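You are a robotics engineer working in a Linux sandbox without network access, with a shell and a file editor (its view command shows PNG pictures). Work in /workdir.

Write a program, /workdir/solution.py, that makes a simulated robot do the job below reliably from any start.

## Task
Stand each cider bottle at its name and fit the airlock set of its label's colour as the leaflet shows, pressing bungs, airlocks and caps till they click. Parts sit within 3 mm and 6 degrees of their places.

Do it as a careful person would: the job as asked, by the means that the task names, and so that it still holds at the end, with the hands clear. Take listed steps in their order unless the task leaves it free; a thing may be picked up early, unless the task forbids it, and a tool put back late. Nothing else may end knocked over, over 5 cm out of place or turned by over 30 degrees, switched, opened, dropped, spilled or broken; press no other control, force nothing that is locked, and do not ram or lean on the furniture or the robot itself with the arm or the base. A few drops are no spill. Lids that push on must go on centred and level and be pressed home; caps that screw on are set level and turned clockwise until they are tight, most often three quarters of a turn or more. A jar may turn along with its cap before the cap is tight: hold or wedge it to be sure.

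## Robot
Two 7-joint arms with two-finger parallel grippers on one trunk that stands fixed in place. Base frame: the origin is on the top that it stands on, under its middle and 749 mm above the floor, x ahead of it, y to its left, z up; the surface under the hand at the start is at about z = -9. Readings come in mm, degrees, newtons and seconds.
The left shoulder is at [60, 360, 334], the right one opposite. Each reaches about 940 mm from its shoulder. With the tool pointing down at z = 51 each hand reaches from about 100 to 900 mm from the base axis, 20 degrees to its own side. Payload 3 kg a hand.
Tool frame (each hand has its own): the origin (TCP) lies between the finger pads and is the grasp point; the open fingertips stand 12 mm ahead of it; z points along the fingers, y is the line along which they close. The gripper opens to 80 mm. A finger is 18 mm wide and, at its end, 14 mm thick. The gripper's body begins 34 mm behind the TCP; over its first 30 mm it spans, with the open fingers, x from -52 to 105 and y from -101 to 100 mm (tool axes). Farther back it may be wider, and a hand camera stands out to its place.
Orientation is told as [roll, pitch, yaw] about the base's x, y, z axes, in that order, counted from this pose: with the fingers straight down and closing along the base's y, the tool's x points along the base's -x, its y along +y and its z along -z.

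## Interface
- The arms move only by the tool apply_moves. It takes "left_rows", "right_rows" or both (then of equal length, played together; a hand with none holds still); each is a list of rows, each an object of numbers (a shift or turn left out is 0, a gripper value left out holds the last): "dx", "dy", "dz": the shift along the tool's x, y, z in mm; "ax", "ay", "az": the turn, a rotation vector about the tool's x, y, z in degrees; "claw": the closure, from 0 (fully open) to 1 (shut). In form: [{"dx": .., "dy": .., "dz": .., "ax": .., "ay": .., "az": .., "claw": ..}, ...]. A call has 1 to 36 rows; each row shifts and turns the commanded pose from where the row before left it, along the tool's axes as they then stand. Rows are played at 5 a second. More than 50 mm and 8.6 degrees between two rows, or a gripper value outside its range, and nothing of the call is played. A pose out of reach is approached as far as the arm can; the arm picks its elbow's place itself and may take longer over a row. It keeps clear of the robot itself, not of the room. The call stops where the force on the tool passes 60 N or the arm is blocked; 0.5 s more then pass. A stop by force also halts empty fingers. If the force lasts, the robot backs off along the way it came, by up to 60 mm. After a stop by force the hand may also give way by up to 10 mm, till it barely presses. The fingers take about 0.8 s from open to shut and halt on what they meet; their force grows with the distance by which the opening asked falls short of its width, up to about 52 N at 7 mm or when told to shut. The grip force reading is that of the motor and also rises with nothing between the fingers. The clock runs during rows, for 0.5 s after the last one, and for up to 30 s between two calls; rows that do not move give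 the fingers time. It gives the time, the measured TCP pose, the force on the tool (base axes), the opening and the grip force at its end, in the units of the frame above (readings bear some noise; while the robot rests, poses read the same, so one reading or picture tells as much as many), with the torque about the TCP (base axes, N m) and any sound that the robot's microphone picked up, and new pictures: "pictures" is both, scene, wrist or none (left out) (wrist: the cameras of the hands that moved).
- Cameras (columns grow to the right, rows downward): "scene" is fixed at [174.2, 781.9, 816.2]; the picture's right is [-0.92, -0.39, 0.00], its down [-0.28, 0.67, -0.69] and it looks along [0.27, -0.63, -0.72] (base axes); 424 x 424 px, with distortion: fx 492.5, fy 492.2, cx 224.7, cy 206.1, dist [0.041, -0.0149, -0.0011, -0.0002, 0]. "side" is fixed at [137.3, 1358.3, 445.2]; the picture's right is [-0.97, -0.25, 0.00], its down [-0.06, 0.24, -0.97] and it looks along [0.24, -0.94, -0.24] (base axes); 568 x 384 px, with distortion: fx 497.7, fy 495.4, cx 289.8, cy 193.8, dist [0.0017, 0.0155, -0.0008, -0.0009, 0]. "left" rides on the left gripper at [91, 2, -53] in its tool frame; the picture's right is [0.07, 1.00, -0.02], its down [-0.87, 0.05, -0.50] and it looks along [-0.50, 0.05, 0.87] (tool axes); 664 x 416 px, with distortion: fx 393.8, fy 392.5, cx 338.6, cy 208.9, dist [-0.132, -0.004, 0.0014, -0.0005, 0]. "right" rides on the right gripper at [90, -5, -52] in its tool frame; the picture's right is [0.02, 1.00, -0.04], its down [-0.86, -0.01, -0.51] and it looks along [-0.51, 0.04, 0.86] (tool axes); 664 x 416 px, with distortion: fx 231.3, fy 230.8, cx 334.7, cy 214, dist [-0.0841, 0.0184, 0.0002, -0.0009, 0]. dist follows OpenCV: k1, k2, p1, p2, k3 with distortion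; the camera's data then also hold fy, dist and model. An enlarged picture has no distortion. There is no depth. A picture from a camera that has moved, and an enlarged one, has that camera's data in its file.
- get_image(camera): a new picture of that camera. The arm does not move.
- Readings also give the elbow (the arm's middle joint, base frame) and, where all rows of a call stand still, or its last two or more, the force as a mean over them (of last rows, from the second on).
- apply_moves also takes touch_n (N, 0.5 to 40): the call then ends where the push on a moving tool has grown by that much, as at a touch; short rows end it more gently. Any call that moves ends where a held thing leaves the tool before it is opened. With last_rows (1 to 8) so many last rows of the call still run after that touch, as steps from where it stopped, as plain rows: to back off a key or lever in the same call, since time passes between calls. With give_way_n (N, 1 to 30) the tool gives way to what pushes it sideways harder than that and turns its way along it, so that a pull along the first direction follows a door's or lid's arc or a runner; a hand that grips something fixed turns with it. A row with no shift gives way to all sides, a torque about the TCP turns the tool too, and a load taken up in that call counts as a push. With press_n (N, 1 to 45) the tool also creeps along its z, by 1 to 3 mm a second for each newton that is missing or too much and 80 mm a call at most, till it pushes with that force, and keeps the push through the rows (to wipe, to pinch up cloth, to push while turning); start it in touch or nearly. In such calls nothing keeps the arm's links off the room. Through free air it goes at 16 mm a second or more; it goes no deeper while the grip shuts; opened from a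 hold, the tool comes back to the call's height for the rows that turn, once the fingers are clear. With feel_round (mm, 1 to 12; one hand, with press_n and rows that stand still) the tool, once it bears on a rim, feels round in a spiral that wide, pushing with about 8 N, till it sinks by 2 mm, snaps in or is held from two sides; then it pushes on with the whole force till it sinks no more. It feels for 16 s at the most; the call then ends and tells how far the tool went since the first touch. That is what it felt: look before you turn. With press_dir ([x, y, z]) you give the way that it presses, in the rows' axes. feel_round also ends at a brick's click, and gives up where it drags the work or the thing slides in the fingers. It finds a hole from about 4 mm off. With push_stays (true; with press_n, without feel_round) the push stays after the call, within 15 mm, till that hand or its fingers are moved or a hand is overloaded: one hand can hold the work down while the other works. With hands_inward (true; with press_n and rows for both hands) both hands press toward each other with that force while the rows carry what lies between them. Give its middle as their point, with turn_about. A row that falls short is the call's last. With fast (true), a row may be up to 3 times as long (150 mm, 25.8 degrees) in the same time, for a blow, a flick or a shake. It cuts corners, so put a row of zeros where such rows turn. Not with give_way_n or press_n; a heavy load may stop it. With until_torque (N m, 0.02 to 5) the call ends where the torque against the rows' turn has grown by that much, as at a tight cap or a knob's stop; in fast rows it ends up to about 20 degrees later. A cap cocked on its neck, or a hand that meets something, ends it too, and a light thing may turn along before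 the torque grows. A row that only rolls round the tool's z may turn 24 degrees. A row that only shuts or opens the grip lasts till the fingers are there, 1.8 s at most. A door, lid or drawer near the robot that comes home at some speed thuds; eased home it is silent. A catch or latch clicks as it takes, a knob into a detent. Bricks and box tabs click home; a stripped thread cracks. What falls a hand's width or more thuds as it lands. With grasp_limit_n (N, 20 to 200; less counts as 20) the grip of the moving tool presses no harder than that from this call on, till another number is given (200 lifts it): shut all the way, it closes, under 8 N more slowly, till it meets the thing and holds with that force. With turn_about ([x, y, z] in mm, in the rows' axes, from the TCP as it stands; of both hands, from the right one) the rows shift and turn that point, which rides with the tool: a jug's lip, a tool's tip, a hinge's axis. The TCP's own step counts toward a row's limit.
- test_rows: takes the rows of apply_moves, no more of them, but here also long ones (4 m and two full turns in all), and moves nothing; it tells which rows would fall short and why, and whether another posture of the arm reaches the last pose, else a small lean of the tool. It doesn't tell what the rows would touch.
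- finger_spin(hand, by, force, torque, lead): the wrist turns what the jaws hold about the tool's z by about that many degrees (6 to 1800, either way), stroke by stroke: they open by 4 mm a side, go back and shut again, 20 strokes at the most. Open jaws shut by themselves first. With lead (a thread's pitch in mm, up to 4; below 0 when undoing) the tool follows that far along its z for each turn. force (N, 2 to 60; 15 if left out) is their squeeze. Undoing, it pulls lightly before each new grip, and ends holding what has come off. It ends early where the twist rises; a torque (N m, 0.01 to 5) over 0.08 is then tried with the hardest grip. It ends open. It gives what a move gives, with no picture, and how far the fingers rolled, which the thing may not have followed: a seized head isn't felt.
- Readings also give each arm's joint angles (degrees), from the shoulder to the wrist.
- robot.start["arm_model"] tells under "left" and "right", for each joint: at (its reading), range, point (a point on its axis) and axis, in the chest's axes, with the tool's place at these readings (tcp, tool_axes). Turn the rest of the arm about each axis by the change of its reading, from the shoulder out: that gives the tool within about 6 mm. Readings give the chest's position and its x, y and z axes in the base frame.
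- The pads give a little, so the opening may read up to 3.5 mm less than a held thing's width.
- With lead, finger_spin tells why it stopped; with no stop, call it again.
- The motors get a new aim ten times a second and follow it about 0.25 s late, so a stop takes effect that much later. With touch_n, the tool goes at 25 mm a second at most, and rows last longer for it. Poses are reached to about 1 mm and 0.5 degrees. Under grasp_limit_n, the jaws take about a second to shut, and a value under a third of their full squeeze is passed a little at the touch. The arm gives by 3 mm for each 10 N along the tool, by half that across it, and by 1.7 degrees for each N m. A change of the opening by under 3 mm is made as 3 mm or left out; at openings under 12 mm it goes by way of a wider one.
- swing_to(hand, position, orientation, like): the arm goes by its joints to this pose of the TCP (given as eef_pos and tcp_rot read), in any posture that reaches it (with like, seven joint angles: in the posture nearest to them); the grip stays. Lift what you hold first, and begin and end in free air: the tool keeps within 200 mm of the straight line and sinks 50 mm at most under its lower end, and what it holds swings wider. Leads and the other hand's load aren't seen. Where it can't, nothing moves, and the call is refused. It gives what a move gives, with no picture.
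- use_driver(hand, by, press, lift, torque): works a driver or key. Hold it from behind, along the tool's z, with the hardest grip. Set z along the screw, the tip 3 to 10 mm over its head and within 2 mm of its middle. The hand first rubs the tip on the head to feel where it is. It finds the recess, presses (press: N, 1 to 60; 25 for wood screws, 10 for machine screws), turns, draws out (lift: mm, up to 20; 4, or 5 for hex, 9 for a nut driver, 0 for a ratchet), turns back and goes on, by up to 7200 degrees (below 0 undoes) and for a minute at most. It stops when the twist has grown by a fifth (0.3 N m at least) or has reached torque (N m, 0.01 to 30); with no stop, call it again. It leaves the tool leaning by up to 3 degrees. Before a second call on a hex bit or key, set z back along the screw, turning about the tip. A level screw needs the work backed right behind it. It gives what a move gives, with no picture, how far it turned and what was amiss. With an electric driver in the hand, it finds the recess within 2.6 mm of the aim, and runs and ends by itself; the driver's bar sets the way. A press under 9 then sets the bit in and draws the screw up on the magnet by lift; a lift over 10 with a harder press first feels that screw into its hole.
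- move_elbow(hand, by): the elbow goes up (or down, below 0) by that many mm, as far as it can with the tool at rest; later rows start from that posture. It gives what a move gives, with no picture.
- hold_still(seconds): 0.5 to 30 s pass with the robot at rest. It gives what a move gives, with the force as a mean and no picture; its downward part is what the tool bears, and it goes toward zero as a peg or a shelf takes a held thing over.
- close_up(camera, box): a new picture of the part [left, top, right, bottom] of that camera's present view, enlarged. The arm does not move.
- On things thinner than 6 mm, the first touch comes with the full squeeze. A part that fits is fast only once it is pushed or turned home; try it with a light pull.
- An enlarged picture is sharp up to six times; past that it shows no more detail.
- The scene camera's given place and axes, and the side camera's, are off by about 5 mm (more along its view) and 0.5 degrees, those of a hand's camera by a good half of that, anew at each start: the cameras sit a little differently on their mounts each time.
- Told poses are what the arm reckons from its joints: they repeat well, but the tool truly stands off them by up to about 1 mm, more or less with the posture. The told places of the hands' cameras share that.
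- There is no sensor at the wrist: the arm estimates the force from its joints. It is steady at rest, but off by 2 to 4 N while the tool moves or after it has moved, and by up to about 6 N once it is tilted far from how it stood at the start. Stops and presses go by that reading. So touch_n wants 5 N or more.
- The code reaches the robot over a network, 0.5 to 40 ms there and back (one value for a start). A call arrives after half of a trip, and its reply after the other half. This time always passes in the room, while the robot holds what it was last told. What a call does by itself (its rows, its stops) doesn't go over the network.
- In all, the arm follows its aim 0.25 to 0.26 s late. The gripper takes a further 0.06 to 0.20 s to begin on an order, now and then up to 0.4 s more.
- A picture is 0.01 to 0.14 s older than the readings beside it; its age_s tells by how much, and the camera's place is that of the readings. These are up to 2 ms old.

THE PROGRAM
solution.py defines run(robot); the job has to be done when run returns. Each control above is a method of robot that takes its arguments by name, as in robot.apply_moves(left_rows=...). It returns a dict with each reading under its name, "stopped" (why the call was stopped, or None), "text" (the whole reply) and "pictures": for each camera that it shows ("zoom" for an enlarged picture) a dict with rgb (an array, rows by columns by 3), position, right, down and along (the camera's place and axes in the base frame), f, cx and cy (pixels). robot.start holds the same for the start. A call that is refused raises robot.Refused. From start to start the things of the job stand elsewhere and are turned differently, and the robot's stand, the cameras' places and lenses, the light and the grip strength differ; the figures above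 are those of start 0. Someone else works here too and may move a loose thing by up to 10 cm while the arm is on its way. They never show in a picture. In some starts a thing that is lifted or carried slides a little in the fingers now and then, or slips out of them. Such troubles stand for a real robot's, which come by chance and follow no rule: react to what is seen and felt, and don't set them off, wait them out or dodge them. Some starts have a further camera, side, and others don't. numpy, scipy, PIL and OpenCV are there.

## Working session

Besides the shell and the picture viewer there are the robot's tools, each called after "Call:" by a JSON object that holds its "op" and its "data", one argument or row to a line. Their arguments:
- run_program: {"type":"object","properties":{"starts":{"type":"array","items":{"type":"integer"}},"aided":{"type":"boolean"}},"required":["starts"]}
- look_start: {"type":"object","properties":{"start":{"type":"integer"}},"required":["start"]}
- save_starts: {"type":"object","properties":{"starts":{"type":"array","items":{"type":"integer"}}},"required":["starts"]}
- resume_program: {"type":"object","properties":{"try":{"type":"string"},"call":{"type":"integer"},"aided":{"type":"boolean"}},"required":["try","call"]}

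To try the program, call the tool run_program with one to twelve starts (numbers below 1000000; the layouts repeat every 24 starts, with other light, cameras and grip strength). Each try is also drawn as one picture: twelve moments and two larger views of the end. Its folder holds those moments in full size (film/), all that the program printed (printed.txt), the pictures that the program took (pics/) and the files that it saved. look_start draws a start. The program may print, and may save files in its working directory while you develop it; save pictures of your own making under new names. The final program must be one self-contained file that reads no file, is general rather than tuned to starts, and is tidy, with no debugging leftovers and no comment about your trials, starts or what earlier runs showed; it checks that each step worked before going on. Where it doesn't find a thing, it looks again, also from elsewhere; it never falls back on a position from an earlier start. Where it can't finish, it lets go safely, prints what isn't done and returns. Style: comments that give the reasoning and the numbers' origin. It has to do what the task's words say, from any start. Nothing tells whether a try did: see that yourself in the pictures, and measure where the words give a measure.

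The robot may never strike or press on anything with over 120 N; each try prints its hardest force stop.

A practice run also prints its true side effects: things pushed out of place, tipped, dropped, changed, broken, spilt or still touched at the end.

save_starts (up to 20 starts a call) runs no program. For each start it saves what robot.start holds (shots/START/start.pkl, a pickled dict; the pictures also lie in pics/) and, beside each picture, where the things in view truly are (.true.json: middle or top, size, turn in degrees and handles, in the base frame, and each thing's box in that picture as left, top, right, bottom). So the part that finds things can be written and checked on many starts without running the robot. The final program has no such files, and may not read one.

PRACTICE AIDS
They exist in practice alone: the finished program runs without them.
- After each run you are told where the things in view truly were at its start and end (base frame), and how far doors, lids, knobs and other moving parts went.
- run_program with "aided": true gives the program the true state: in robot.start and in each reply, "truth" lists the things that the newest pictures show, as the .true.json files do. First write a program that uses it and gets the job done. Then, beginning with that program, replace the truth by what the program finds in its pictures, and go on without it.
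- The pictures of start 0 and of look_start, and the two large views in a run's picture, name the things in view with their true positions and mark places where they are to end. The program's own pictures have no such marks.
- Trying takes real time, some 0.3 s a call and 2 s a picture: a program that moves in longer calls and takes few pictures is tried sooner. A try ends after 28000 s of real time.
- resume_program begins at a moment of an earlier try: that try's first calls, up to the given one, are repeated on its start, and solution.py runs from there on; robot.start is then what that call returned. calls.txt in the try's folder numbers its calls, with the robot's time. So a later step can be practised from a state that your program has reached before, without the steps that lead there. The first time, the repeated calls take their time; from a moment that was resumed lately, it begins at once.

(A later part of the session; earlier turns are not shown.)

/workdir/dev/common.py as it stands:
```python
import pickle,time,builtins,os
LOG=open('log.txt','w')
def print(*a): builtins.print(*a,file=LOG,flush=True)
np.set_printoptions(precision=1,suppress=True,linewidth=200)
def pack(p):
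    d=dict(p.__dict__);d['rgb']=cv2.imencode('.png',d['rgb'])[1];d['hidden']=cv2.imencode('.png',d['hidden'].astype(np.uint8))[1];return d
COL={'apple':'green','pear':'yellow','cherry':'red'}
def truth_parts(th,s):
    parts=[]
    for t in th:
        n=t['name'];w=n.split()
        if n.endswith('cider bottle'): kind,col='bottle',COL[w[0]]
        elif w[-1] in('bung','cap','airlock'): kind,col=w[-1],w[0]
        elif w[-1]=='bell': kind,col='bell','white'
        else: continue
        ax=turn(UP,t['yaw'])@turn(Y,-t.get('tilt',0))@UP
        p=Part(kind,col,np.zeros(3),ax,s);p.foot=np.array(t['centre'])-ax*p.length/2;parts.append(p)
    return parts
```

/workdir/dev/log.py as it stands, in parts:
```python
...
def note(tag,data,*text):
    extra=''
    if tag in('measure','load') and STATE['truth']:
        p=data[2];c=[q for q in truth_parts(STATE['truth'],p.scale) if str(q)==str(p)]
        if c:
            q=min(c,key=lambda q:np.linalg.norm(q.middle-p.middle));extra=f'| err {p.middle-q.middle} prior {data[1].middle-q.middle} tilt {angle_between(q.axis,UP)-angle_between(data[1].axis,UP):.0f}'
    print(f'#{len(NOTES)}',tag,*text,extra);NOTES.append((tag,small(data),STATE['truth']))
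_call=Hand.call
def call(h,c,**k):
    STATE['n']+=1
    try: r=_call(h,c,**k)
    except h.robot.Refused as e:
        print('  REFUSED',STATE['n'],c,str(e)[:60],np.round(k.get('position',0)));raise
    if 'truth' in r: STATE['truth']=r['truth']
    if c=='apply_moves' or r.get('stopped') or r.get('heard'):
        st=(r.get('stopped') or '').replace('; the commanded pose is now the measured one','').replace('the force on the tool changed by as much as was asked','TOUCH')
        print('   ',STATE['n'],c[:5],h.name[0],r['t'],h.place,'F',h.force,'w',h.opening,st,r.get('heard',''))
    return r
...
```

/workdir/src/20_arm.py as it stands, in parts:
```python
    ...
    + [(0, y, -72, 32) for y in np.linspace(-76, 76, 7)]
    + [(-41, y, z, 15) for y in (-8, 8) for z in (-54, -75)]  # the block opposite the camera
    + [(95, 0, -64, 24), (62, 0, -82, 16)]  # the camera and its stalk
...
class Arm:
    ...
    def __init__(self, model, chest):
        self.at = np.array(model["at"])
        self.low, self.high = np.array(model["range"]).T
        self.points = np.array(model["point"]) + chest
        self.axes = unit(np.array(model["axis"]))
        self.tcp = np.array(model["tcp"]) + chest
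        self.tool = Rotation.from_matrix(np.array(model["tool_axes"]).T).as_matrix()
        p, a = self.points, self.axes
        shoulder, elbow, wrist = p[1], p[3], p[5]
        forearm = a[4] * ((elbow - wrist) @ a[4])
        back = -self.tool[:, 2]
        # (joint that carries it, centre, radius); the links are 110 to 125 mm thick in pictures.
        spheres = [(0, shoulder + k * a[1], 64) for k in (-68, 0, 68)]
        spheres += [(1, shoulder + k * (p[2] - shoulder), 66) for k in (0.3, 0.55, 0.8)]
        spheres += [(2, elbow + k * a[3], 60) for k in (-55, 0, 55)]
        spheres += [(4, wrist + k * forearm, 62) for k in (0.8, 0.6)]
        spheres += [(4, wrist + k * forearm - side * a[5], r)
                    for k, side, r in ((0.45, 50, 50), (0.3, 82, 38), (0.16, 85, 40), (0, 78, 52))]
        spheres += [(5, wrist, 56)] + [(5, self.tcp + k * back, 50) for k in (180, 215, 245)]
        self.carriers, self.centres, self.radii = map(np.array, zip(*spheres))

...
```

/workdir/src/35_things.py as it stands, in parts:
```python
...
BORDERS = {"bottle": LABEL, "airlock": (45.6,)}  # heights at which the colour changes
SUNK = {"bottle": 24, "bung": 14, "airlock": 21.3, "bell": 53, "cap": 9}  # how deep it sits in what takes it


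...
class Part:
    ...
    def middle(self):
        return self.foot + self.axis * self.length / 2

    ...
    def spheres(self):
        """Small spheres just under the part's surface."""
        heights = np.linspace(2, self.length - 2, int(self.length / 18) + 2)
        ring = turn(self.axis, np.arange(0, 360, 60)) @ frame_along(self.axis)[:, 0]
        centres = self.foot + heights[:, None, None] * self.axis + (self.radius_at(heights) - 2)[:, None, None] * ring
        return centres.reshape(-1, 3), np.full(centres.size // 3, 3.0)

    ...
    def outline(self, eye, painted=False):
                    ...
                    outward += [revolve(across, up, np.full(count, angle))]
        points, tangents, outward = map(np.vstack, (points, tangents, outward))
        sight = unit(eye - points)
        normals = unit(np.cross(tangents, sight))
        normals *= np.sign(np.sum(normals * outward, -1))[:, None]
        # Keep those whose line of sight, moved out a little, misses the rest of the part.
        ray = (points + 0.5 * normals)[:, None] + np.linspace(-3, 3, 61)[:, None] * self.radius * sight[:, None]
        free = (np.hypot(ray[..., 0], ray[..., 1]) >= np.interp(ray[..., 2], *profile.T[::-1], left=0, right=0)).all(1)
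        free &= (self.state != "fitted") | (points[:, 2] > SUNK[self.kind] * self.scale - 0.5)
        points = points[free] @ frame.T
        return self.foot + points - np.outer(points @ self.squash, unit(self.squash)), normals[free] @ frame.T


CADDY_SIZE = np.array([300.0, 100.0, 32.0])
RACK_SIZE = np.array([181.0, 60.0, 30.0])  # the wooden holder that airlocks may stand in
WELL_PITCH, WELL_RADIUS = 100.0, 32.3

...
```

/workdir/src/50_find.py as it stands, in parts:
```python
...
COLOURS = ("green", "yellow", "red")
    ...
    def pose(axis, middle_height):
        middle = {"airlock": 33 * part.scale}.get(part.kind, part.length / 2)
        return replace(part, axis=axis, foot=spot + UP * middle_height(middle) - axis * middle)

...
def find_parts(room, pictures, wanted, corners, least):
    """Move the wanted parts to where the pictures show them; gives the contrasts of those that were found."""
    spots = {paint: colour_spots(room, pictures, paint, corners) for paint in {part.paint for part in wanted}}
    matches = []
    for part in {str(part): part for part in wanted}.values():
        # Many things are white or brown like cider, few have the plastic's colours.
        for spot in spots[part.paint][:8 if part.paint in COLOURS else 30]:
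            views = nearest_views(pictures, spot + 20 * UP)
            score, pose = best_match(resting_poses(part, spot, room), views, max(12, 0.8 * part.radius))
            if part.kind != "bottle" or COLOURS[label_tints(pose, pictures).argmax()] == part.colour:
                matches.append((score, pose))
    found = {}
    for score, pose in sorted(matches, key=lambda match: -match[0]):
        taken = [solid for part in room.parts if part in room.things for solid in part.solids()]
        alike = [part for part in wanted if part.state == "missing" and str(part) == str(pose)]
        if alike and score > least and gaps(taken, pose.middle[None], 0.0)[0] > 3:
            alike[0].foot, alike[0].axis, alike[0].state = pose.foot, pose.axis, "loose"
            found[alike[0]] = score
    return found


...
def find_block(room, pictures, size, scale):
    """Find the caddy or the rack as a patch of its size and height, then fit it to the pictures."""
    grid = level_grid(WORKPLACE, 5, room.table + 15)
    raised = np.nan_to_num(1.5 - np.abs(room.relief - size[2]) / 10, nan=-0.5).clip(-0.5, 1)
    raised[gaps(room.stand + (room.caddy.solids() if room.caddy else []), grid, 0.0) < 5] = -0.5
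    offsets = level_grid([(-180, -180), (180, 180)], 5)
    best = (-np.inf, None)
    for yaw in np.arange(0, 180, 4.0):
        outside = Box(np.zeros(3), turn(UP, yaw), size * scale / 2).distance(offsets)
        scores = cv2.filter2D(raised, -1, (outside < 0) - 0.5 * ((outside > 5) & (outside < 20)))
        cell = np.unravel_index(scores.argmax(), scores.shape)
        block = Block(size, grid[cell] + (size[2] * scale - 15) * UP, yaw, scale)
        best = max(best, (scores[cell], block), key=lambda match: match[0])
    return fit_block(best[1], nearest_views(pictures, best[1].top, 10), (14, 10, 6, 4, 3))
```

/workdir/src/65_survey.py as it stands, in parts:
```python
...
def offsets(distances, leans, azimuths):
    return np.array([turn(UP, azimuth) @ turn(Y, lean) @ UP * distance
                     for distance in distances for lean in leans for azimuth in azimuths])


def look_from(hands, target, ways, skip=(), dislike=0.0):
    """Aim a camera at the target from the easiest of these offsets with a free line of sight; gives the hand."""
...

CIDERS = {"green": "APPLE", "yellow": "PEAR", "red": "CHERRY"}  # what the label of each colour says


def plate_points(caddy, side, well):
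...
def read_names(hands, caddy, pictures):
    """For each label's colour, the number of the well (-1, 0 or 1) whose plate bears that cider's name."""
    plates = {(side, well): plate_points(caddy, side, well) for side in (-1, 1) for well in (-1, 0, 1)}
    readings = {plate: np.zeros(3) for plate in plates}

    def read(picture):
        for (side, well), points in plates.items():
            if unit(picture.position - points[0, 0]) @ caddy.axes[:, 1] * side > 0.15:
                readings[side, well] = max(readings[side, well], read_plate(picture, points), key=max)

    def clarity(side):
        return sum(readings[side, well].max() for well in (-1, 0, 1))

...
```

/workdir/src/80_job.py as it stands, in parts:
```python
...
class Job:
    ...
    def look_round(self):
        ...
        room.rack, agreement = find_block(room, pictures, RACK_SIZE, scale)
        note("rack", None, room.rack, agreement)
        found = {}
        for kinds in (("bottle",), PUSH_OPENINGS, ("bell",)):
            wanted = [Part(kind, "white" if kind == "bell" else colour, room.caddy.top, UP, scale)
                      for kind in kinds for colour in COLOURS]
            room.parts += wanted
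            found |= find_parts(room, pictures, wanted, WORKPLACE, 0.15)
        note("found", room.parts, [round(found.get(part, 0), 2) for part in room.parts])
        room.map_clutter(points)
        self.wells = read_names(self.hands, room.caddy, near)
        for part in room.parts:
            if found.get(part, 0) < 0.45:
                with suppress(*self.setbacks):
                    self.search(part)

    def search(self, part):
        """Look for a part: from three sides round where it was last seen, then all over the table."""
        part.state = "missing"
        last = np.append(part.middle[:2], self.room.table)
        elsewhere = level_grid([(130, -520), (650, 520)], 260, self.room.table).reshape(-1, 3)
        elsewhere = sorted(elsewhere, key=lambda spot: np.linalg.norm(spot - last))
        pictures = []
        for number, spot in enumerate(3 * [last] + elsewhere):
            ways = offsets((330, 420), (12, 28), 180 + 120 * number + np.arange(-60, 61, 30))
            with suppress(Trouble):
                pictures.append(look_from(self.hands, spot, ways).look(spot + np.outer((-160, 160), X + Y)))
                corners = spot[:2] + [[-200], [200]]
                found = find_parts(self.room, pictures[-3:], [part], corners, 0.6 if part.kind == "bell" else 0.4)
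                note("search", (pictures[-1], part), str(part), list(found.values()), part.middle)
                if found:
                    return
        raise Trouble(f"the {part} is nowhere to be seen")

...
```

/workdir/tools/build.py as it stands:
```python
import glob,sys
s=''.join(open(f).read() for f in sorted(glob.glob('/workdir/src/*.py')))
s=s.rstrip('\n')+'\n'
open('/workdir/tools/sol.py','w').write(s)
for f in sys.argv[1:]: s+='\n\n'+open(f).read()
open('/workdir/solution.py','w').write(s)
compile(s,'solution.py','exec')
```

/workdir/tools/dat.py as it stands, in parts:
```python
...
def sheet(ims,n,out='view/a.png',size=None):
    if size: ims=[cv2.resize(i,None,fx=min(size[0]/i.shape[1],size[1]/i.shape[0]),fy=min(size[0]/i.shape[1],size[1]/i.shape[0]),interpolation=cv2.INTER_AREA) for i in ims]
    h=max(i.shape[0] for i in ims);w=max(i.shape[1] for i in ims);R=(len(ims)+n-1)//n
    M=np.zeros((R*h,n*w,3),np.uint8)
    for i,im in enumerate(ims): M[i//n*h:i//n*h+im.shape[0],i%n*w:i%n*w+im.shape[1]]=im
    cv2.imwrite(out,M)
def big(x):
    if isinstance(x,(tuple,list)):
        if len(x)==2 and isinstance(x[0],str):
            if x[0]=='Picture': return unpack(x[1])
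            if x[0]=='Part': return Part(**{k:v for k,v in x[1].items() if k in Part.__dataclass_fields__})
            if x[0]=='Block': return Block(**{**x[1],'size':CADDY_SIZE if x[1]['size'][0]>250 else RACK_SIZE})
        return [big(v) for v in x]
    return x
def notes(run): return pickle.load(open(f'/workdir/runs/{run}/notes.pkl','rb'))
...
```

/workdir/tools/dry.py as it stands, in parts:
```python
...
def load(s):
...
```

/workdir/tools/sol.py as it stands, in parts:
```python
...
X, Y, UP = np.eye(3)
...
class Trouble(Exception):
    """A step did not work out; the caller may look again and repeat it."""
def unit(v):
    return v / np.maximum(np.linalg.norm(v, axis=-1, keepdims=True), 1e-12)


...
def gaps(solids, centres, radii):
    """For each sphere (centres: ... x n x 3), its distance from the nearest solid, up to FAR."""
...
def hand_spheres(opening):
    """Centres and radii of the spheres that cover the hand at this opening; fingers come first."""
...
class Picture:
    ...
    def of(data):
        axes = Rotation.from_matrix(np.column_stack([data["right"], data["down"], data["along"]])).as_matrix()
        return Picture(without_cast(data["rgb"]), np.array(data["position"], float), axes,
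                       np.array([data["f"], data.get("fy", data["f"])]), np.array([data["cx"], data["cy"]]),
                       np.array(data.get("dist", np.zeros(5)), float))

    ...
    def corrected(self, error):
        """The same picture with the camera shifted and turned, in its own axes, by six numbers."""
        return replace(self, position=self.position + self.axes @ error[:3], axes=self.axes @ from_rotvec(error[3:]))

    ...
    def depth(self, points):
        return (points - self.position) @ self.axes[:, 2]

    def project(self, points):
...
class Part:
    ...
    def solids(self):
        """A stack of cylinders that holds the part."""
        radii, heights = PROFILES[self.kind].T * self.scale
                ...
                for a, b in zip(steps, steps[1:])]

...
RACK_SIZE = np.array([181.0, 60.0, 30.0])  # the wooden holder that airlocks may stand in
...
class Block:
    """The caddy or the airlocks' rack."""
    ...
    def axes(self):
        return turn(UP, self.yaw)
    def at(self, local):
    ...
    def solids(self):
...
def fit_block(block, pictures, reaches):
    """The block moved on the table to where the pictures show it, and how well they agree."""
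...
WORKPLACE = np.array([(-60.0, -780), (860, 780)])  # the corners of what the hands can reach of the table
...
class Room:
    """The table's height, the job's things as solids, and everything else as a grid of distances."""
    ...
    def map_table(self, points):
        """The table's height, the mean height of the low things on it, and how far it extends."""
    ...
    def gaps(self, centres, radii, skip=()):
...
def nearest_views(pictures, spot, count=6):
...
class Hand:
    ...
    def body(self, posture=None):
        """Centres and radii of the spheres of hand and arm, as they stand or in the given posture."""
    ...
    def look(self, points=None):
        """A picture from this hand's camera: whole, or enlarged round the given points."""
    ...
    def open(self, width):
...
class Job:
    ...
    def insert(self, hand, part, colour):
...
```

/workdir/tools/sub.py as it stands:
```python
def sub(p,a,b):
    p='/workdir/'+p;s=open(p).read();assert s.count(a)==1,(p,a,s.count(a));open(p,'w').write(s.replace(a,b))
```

Call:
{"op": "resume_program", "data": {
  "try": "013_start3",
  "call": 377
}}

```text
start 3: the program ran to its end; ended at 486 s after 9 calls; force stops 0; side effects: al cherry lock is still touched; picture: runs/016_start3/film.png
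truly, at the start (base frame, mm): bottle caddy middle [283.0, 86.0, 12.0], turned -92.0 degrees; apple cider bottle middle [295.0, 514.0, 68.0], turned 154.0 degrees; airlock bell middle [191.0, 38.0, 13.0], turned 86.0 degrees; pear cider bottle middle [511.0, 376.0, 68.0], turned -167.0 degrees; airlock bell middle [406.0, -3.0, 13.0], turned -31.0 degrees; cherry cider bottle middle [311.0, 351.0, 68.0], turned 9.0 degrees; airlock bell middle [91.0, -111.0, 13.0], turned 15.0 degrees; green bung middle [118.0, -44.0, 9.0], turned 107.0 degrees; green airlock middle [500.0, -258.0, 12.0], turned -68.0 degrees; green airlock cap middle [197.0, -229.0, 2.0], turned 121.0 degrees; yellow bung middle [409.0, 132.0, 9.0], turned 131.0 degrees; yellow airlock middle [500.0, -68.0, 12.0], turned -120.0 degrees; yellow airlock cap middle [304.0, -332.0, 2.0], turned -140.0 degrees; red bung middle [252.0, -170.0, 9.0], turned -160.0 degrees; red airlock middle [368.0, -117.0, 12.0], turned 66.0 degrees; red airlock cap middle [286.0, -241.0, 2.0], turned -115.0 degrees
truly, at the end (base frame, mm): bottle caddy middle [283.0, 86.0, 12.0], turned -92.0 degrees; apple cider bottle middle [286.0, 180.0, 75.0], turned 74.0 degrees; airlock bell middle [191.0, 38.0, 13.0], turned 86.0 degrees; pear cider bottle middle [282.0, 85.0, 75.0], turned 102.0 degrees; airlock bell middle [406.0, -3.0, 13.0], turned -31.0 degrees; cherry cider bottle middle [281.0, -8.0, 75.0], turned -21.0 degrees; airlock bell middle [91.0, -111.0, 13.0], turned 15.0 degrees; green bung middle [286.0, 180.0, 146.0], turned 125.0 degrees; green airlock middle [286.0, 180.0, 177.0], turned 10.0 degrees; green airlock cap middle [197.0, -229.0, 2.0], turned 121.0 degrees; yellow bung middle [282.0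, 85.0, 146.0], turned 148.0 degrees; yellow airlock middle [282.0, 85.0, 177.0], turned 40.0 degrees; yellow airlock cap middle [304.0, -332.0, 2.0], turned -140.0 degrees; red bung middle [281.0, -8.0, 146.0], turned -169.0 degrees; red airlock middle [282.0, -8.0, 177.0], turned -52.0 degrees; red airlock cap middle [286.0, -241.0, 2.0], turned -115.0 degrees
right [408.5   1.7  63.1] [ 38.2  22.1   6.8 136.8  -7.5  20.2 -98.4] [[0.87, -0.5, 0.01], [-0.5, -0.87, 0.01], [0.01, -0.02, -1.0]]
```

Call:
{"op": "resume_program", "data": {
  "try": "013_start3",
  "call": 345
}}

```text
start 3: the program ran to its end; ended at 442 s after 9 calls; force stops 0; side effects: the hand isn't clear of al cherry lock; picture: runs/017_start3/film.png
truly, at the start (base frame, mm): bottle caddy middle [283.0, 86.0, 12.0], turned -92.0 degrees; apple cider bottle middle [295.0, 514.0, 68.0], turned 154.0 degrees; airlock bell middle [191.0, 38.0, 13.0], turned 86.0 degrees; pear cider bottle middle [511.0, 376.0, 68.0], turned -167.0 degrees; airlock bell middle [406.0, -3.0, 13.0], turned -31.0 degrees; cherry cider bottle middle [311.0, 351.0, 68.0], turned 9.0 degrees; airlock bell middle [91.0, -111.0, 13.0], turned 15.0 degrees; green bung middle [118.0, -44.0, 9.0], turned 107.0 degrees; green airlock middle [500.0, -258.0, 12.0], turned -68.0 degrees; green airlock cap middle [197.0, -229.0, 2.0], turned 121.0 degrees; yellow bung middle [409.0, 132.0, 9.0], turned 131.0 degrees; yellow airlock middle [500.0, -68.0, 12.0], turned -120.0 degrees; yellow airlock cap middle [304.0, -332.0, 2.0], turned -140.0 degrees; red bung middle [252.0, -170.0, 9.0], turned -160.0 degrees; red airlock middle [368.0, -117.0, 12.0], turned 66.0 degrees; red airlock cap middle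 [286.0, -241.0, 2.0], turned -115.0 degrees
truly, at the end (base frame, mm): bottle caddy middle [283.0, 86.0, 12.0], turned -92.0 degrees; apple cider bottle middle [286.0, 180.0, 75.0], turned 74.0 degrees; pear cider bottle middle [282.0, 85.0, 75.0], turned 102.0 degrees; airlock bell middle [406.0, -3.0, 13.0], turned -31.0 degrees; cherry cider bottle middle [280.0, -9.0, 75.0], turned -20.0 degrees; airlock bell middle [91.0, -111.0, 13.0], turned 15.0 degrees; green bung middle [286.0, 180.0, 146.0], turned 125.0 degrees; green airlock middle [286.0, 180.0, 177.0], turned 10.0 degrees; green airlock cap middle [197.0, -229.0, 2.0], turned 121.0 degrees; yellow bung middle [282.0, 85.0, 146.0], turned 148.0 degrees; yellow airlock middle [282.0, 85.0, 177.0], turned 40.0 degrees; red bung middle [280.0, -9.0, 146.0], turned -169.0 degrees; red airlock middle [420.0, -62.0, 12.0], turned -21.0 degrees; airlock holder middle [404.0, -257.0, 11.0], turned -70.0 degrees; leaflet middle [709.0, 208.0, 130.0], turned -86.0 degrees; watering can middle [715.0, -335.0, 147.0], turned -89.0 degrees
left [411.2 -85.1  26.2] [ 65.9  47.9  -5.1  95.6 -30.6  71.6 -30.6] [[0.26, 0.93, 0.26], [0.66, -0.36, 0.66], [0.71, -0.0, -0.71]]
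```

```bash
cd /workdir && ls view/snap*; python3 -c "
import cv2,glob,numpy as np
cv2.imwrite('view/a.png',np.vstack([cv2.imread(f) for f in sorted(glob.glob('view/snap*'))]))"; rm view/snap*
```

```text
view/snap_441.png
view/snap_485.png
```

View /workdir/view/a.png

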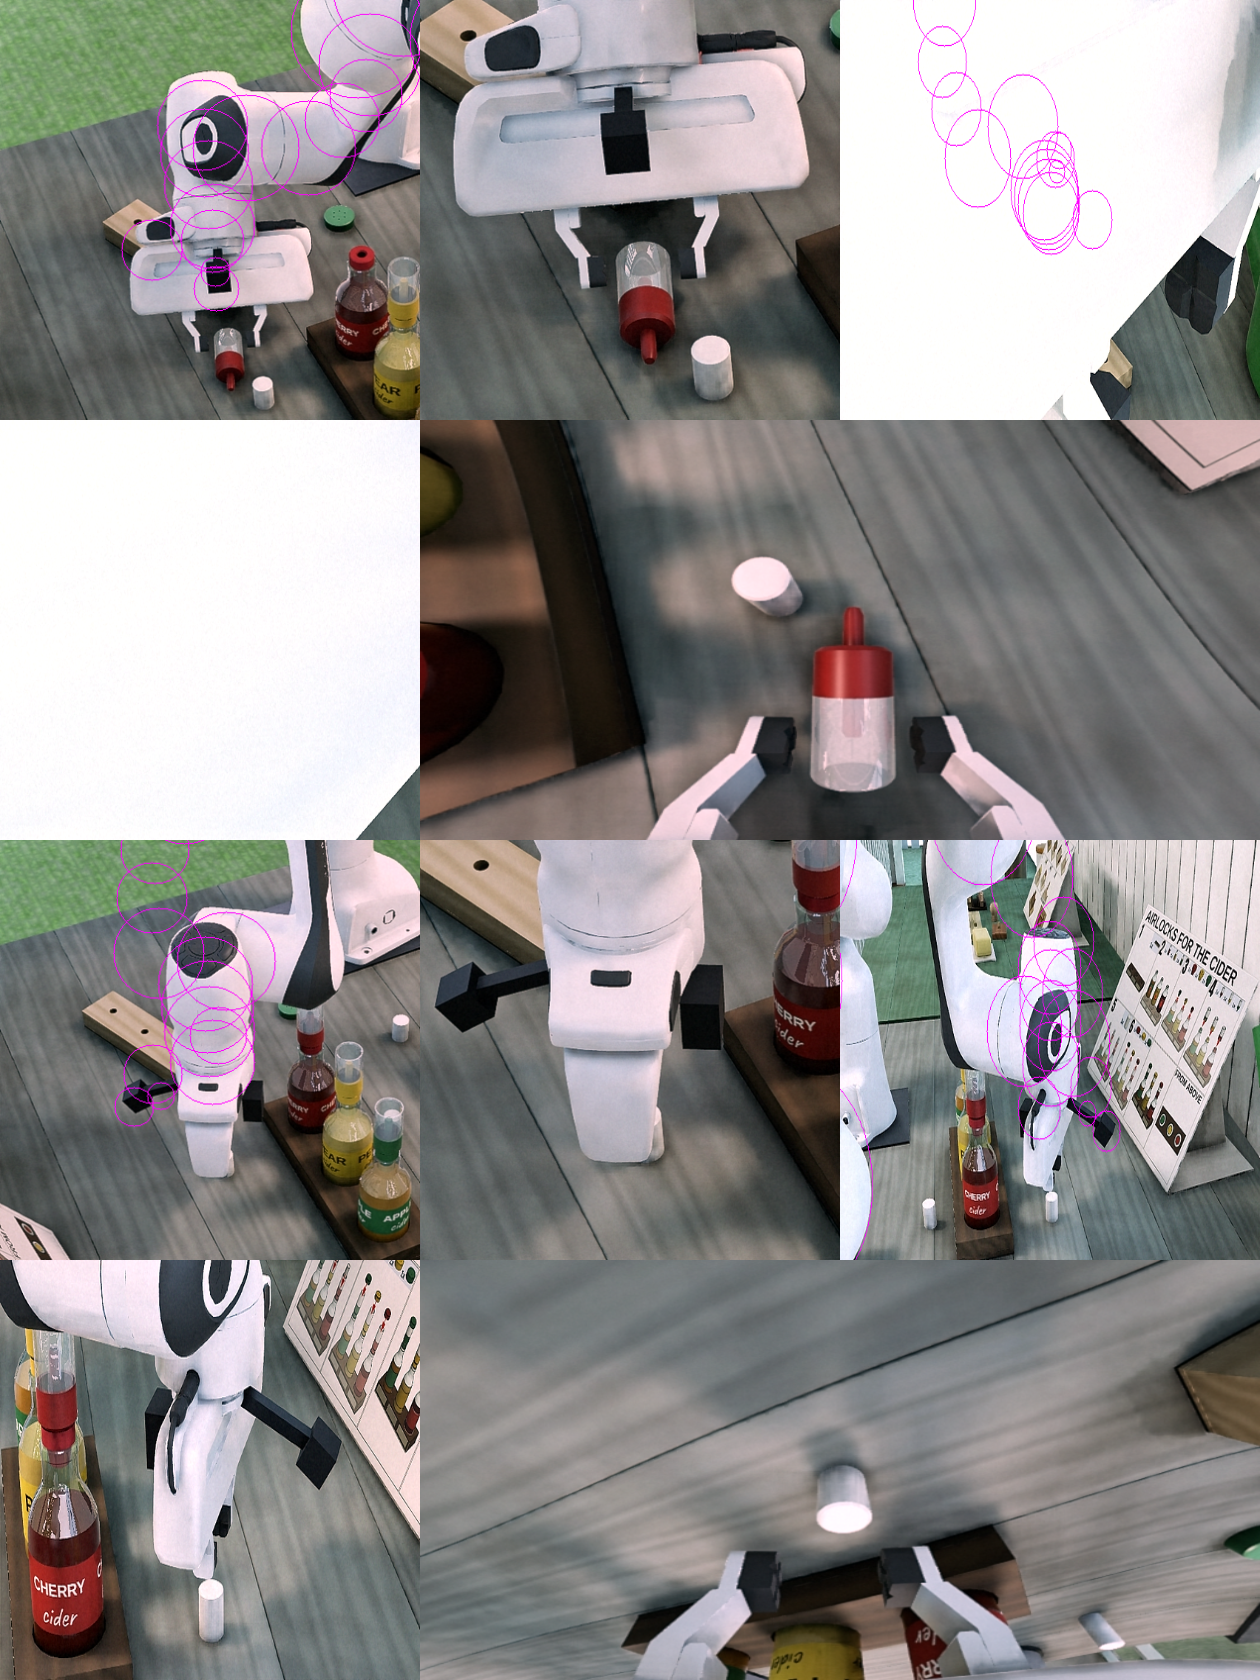

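```bash
cd /workdir && grep "#3 rack" runs/013_start3/log.txt | cut -c1-250; cat > /tmp/t5.py <<'E'
import sys;sys.path.insert(0,'tools')
from dry import *
for s in(0,3):
  room,L,R,other=load(s)
  for H in(L,R):
    A=H.arm;print(H.name,unit(np.cross(A.points[6]-A.points[5],A.tool[:,2]))@-A.axes[5],A.low,A.high)
print(room.rack,[(t['name'],t['size'],t['centre']) for t in other])
ax=np.array([[0.26, 0.93, 0.26], [0.66, -0.36, 0.66], [0.71, -0.0, -0.71]]);pl=np.array([411.2,-85.1,26.2])
c,r=hand_spheres(42.7);S=pl+c@ax.T;g=gaps(room.rack.solids(),S,r);print(c[g.argmin()],g.min(),(S[:,2]-r-room.table).min())
E
python3 /tmp/t5.py
```

```text
#3 rack Block(size=array([181.,  60.,  30.]), top=array([ 407.6, -265.4,   24.7]), yaw=np.float64(110.14133371722453), scale=np.float64(0.9479028876432317)) 0.8421052631578947 
left -0.9999997994301385 [-164.  -99. -164.    6. -164.  -33. -209.] [164.  99. 164. 174. 164. 179. 119.]
right -0.9999999960660482 [-164.  -99. -164.    6. -164.  -33. -209.] [164.  99. 164. 174. 164. 179. 119.]
left -0.9999999601698699 [-164.  -99. -164.    6. -164.  -33. -209.] [164.  99. 164. 174. 164. 179. 119.]
right -0.9999999062606434 [-164.  -99. -164.    6. -164.  -33. -209.] [164.  99. 164. 174. 164. 179. 119.]
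None []Traceback (most recent call last):
  File "/tmp/t5.py", line 9, in <module>
    c,r=hand_spheres(42.7);S=pl+c@ax.T;g=gaps(room.rack.solids(),S,r);print(c[g.argmin()],g.min(),(S[:,2]-r-room.table).min())
                                              ^^^^^^^^^^^^^^^^
AttributeError: 'NoneType' object has no attribute 'solids'
```

```bash
cd /workdir && python3 - <<'E'
import sys;sys.path.insert(0,'tools')
from sub import sub
sub('src/20_arm.py','''        spheres += [(4, wrist + k * forearm - side * a[5], r)
''','''        spheres += [(4, wrist + k * forearm + side * bulge, r)
''')
sub('src/20_arm.py','''        back = -self.tool[:, 2]
''','''        bulge = a[5] * np.sign(a[0, 2])  # the forearm curves out to one side; the arms are mirror images
        back = -self.tool[:, 2]
''')
E
python3 tools/build.py dev/common.py dev/log.py; cat > /tmp/t5.py <<'E'
import sys;sys.path.insert(0,'tools')
from dry import *
room,L,R,other=load(3)
rack=Block(RACK_SIZE,np.array([404,-257,11+14.2]),-70,0.95)
ax=np.array([[0.26, 0.93, 0.26], [0.66, -0.36, 0.66], [0.71, -0.0, -0.71]]);pl=np.array([411.2,-85.1,26.2])
c,r=hand_spheres(42.7);S=pl+c@ax.T;g=gaps(rack.solids(),S,r);print(c[g.argmin()],g.min(),(S[:,2]-r-room.table).min())
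print('corners in tool',[(rack.at((-90.5,y,0))-pl)@ax for y in(-30,0,30)])
ims=[]
for s in(0,1,2,5,6,7,8,9,10,11,12):
    room,L,R,other=load(s);P=L.robot.start['pictures'];print(s,L.arm.axes[0,2],R.arm.axes[0,2],end=';')
    p=Picture.of(P.get('side',P['scene']));im=np.ascontiguousarray(p.rgb[:,:,::-1])
    for H,col in((L,(255,0,255)),(R,(255,0,0))):
        C,Rr=H.body()
        for cc,rr in zip(C[-8:-3],Rr[-8:-3]): cv2.circle(im,tuple(int(v) for v in p.project(cc)),int(rr*p.focal[0]/max(p.depth(cc),50)),col,1)
    ims.append(im)
sheet(ims[:6],3)
E
python3 /tmp/t5.py
```

```text
[-41.   8. -54.] 5.161926712328519 15.959999999999997
corners in tool [array([-83.76, -22.64, -82.34]), array([-70.36,  -1.24, -68.94]), array([-56.96,  20.15, -55.54])]
0 -1.0 1.0;1 -1.0 1.0;2 -1.0 1.0;5 -1.0 1.0;6 -1.0 1.0;7 -1.0 1.0;8 -1.0 1.0;9 -1.0 1.0;10 -1.0 1.0;11 -1.0 1.0;12 -1.0 1.0;
```

View /workdir/view/a.png

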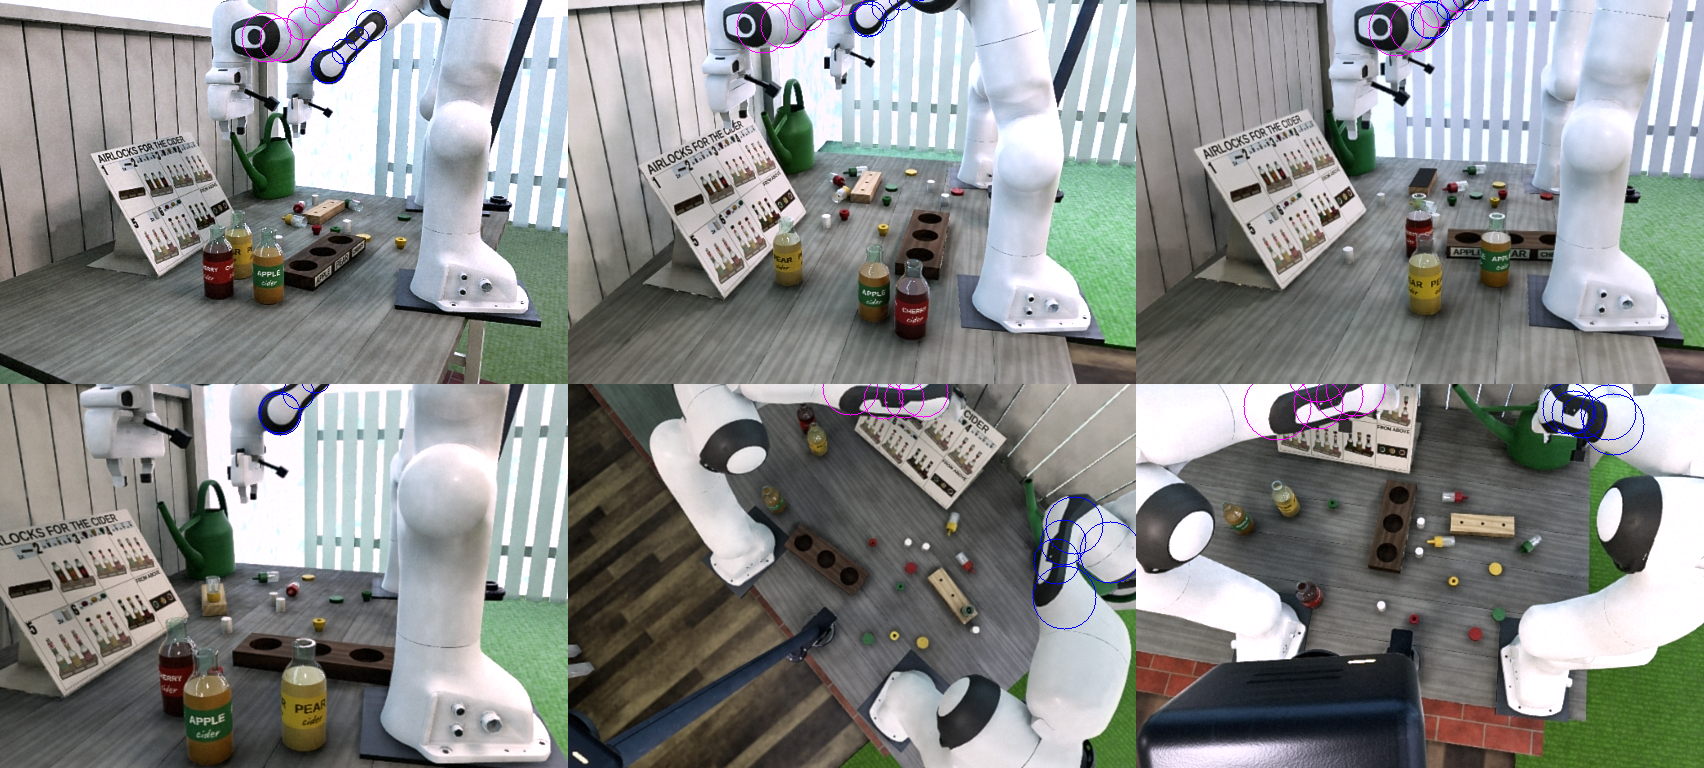

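```bash
cd /workdir && grep -h "#3 rack" runs/012*/log.txt | sed 's/np.float64//g' | cut -c40-220; cat > /tmp/t5.py <<'E'
import sys;sys.path.insert(0,'tools')
from dat import *
ims=[]
for run in('012_start2','013_start9','012_start5','012_start1'):
    N=notes(run);pts,views=big(N[1][1])
    T=[t for n in N for t in n[2] if 'holder' in t['name']]
    if not T: continue
    t=T[0];print(run,{k:t[k] for k in t if k!='box'});c=np.array(t['centre'])
    for p in nearest_views([v[1] for v in views],c)[:5]:
        u=p.project(c);k=130*p.focal[0]/p.depth(c)
        ims.append(cv2.resize(cv2.getRectSubPix(p.rgb[:,:,::-1].copy(),(int(2*k),int(2*k)),tuple(map(float,u))),(320,320),interpolation=cv2.INTER_CUBIC))
sheet(ims,5)
E
python3 /tmp/t5.py
```

```text
30.]), top=array([ 403.3, -150.9,   19.9]), yaw=(76.13798178117186), scale=(0.9732094114946648)) 0.6787878787878788 
30.]), top=array([ 420.5, -189.1,   28.6]), yaw=(85.62176130044193), scale=(0.9705155518506193)) 0.7765567765567766 
30.]), top=array([ 475.8, -293. ,   28.5]), yaw=(90.14008978313852), scale=(0.9594591048909882)) 0.8154929577464789 
30.]), top=array([ 569.6, -158.3,   20.9]), yaw=(110.884545545466), scale=(0.9711322191748958)) 0.9513618677042801 Traceback (most recent call last):
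  File "/tmp/t5.py", line 12, in <module>
    sheet(ims,5)
    ~~~~~^^^^^^^
  File "/workdir/tools/dat.py", line 34, in sheet
    h=max(i.shape[0] for i in ims);w=max(i.shape[1] for i in ims);R=(len(ims)+n-1)//n
ValueError: max() iterable argument is empty
```

View /workdir/view/a.png

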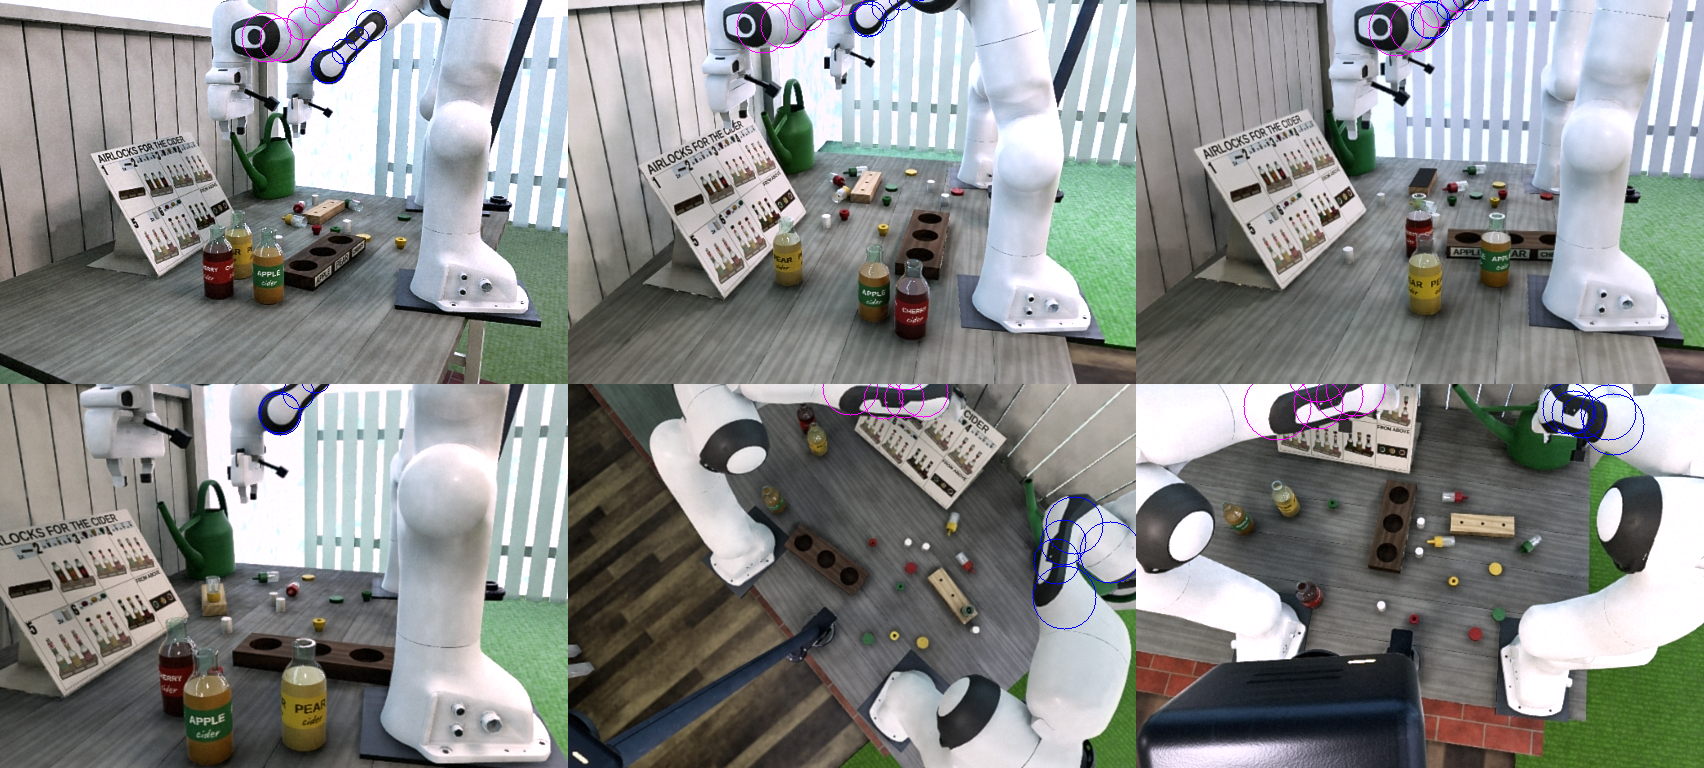

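```bash
cd /workdir && cat > /tmp/t5.py <<'E'
import sys;sys.path.insert(0,'tools')
from dat import *
ims=[]
for run,c in(('012_start2',(475,-293,28)),('013_start9',(363,-215,22)),('012_start5',(569,-158,21))):
    N=notes(run);pts,views=big(N[1][1]);c=np.array(c,float)
    for p in nearest_views([v[1] for v in views],c)[:6]:
        u=p.project(c);k=115*p.focal[0]/p.depth(c)
        ims.append(cv2.resize(cv2.getRectSubPix(p.rgb[:,:,::-1].copy(),(int(2*k),int(2*k)),tuple(map(float,u))),(240,240),interpolation=cv2.INTER_CUBIC))
sheet(ims,6)
E
python3 /tmp/t5.py && echo ok
```

```text
ok
```

View /workdir/view/a.png

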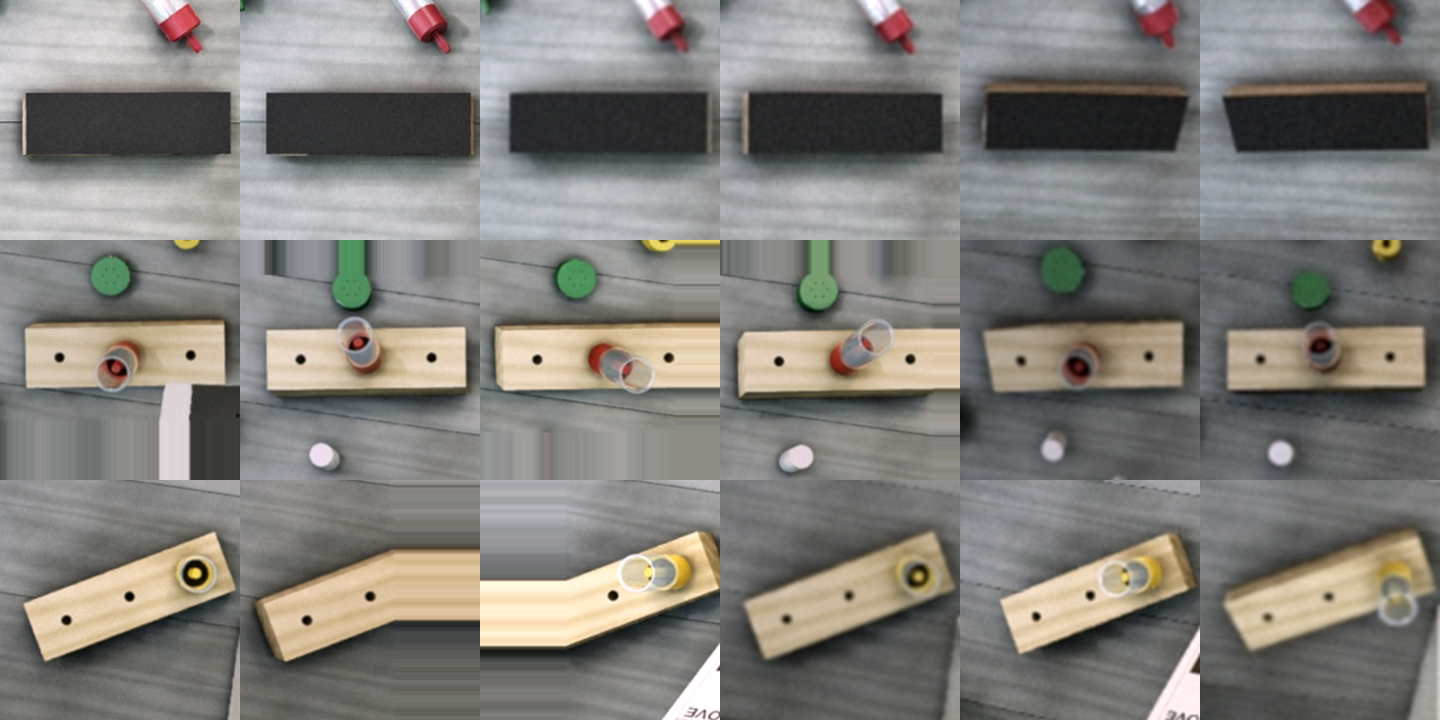

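```bash
cd /workdir && python3 - <<'E'
import sys;sys.path.insert(0,'tools')
from sub import sub
sub('src/20_arm.py','for y in (-8, 8) for z in (-54, -75)','for y in (-12, 12) for z in (-54, -75)')
sub('src/35_things.py','RACK_SIZE = np.array([181.0, 60.0, 30.0])  # the wooden holder that airlocks may stand in\nWELL_PITCH, WELL_RADIUS = 100.0, 32.3','RACK_SIZE = np.array([200.0, 60.0, 30.0])  # the wooden holder that airlocks may stand in\nWELL_PITCH, WELL_RADIUS, RACK_PITCH = 100.0, 32.3, 66.0')
sub('src/35_things.py','"bell": 53, "cap": 9}  # how deep it sits in what takes it\n','"bell": 49.5, "cap": 9}  # its foot under its support\'s top\nCOVERED = {**SUNK, "bell": 12, "cap": 0}  # how much of it cannot be seen then\n')
sub('src/35_things.py','points[:, 2] > SUNK[self.kind]','points[:, 2] > COVERED[self.kind]')
sub('src/50_find.py','''        for spot in spots[part.paint][:8 if part.paint in COLOURS else 30]:
''','''        candidates = list(spots[part.paint][:8 if part.paint in COLOURS else 30])
        if part.kind == "airlock":  # one that stands in the rack shows little colour from above
            candidates += [room.rack.at((hole * RACK_PITCH, 0, -RACK_SIZE[2])) for hole in (-1, 0, 1)]
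        for spot in candidates:
''')
sub('src/50_find.py','gaps(taken, pose.middle[None], 0.0)[0] > 3:','gaps(taken, *pose.spheres()).min() > -4:')
sub('src/50_find.py','''    return fit_block(best[1], nearest_views(pictures, best[1].top, 10), (14, 10, 6, 4, 3))''','''    # The patch's ends are ragged, so the fit begins from several places along it.
    block, views = best[1], nearest_views(pictures, best[1].top, 10)
    return max((fit_block(replace(block, top=block.at(shift * X)), views, (14, 10, 6, 4, 3)) for shift in (0, -18, 18)),
               key=lambda fit: fit[1])''')
s=open('src/65_survey.py').read()
a=s.index('    def clarity(side):')
s=s[:a]+'''    def names_on(side):
        """The plates that leave no doubt: the right name comes out at 0.4 to 0.8, wrong ones under 0.25."""
        return {list(CIDERS)[readings[side, well].argmax()]: well for well in WELLS
                if np.diff(np.sort(readings[side, well]))[-1] > 0.25 and readings[side, well].max() > 0.35}

    for picture in pictures:
        read(picture)
    # Only one side has plates. Two names settle the third, which saves a look where there is no room for it.
    for side in 2 * sorted((-1, 1), key=lambda side: -sum(readings[side, well].max() for well in WELLS)):
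        for well in WELLS:
            if len(names_on(side)) < 2 and well not in names_on(side).values():
                points = plates[side, well].reshape(-1, 3)
                ways = offsets((210, 330), (20, 35, 50), caddy.yaw + 90 * side + np.arange(-60, 61, 20))
                dislike = 12 * (1 - unit(ways) @ caddy.axes[:, 1] * side) + hands[0].random.uniform(0, 2, len(ways))
                with suppress(Trouble):
                    hand = look_from(hands, points.mean(0), ways, [caddy], dislike)
                    read(picture := hand.look(1.5 * points - points.mean(0) / 2))
                    note("plate", (picture, caddy, side, well), side, well, readings[side, well].round(2).tolist())
        wells = names_on(side)
        note("plates", None, {k: v.round(2).tolist() for k, v in readings.items() if v.any()})
        if len(wells) >= 2:
            return {colour: wells.get(colour, -sum(wells.values())) for colour in COLOURS}
    raise Trouble("the names on the caddy cannot be read")
'''
s=s.replace('for side in (-1, 1) for well in (-1, 0, 1)}','for side in (-1, 1) for well in WELLS}').replace('''# what the label of each colour says
''','''# what the label of each colour says
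WELLS = (0, -1, 1)
''')
open('src/65_survey.py','w').write(s)
sub('src/80_job.py','offsets((330, 420), (12, 28),','offsets((330, 420), (22, 36),')
sub('src/80_job.py','[round(found.get(part, 0), 2) for','[round(float(found.get(part, 0)), 2) for')
sub('dev/log.py',"    STATE['n']+=1\n    try: r=_call(h,c,**k)","    try: r=_call(h,c,**k);STATE['n']+=1")
sub('dev/log.py',".replace('the force on the tool changed by as much as was asked','TOUCH')",".replace('the force on the tool changed by as much as was asked','TOUCH').split('; the commanded')[0]")
E
python3 tools/build.py dev/common.py dev/log.py; cat > /tmp/t5.py <<'E'
import sys;sys.path.insert(0,'tools')
from dat import *
for run in sys.argv[1:]:
    N=notes(run);pts,views=big(N[1][1]);caddy,errors,near=big(N[2][1])
    room=Room();pts=pts.astype(float);room.map_table(pts);room.caddy=caddy;room.table=caddy.at(-CADDY_SIZE*UP)[2]
    pics=[p.corrected(errors[n]) for n,p in views]
    room.rack,a=find_block(room,pics,RACK_SIZE,caddy.scale);print(run,room.rack.top,room.rack.yaw,a)
    w=[Part(k,c,caddy.top,UP,caddy.scale) for k in('bung','airlock','cap') for c in COLOURS];room.parts+=w
    f=find_parts(room,pics,w,WORKPLACE,0.15)
    for p in w[3:6]: print('  ',p,round(f.get(p,0),2),p.middle)
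E
python3 /tmp/t5.py 013_start0 013_start3 013_start9
```

```text
013_start0 [ 405.55 -141.35   20.81] 76.40159708291428 0.9961977186311787
   green airlock 0.68 [ 335.4  -245.48    7.36]
   yellow airlock 0.68 [479.6  -21.07   7.36]
   red airlock 0.81 [ 491.51 -164.9     7.36]
013_start3 [ 404.39 -256.68   24.81] 110.13744225258188 1.0
   green airlock 0.68 [ 499.72 -258.38   11.94]
   yellow airlock 0.6 [499.06 -68.73  11.94]
   red airlock 0.91 [ 368.76 -116.57   11.94]
013_start9 [ 363.09 -211.18   22.53] 91.12178824438598 0.9677938808373591
   green airlock 0.67 [ 432.42 -375.4     9.26]
   yellow airlock 0.65 [ 538.54 -169.81    9.26]
   red airlock 0.34 [ 363.09 -211.18   41.93]
```

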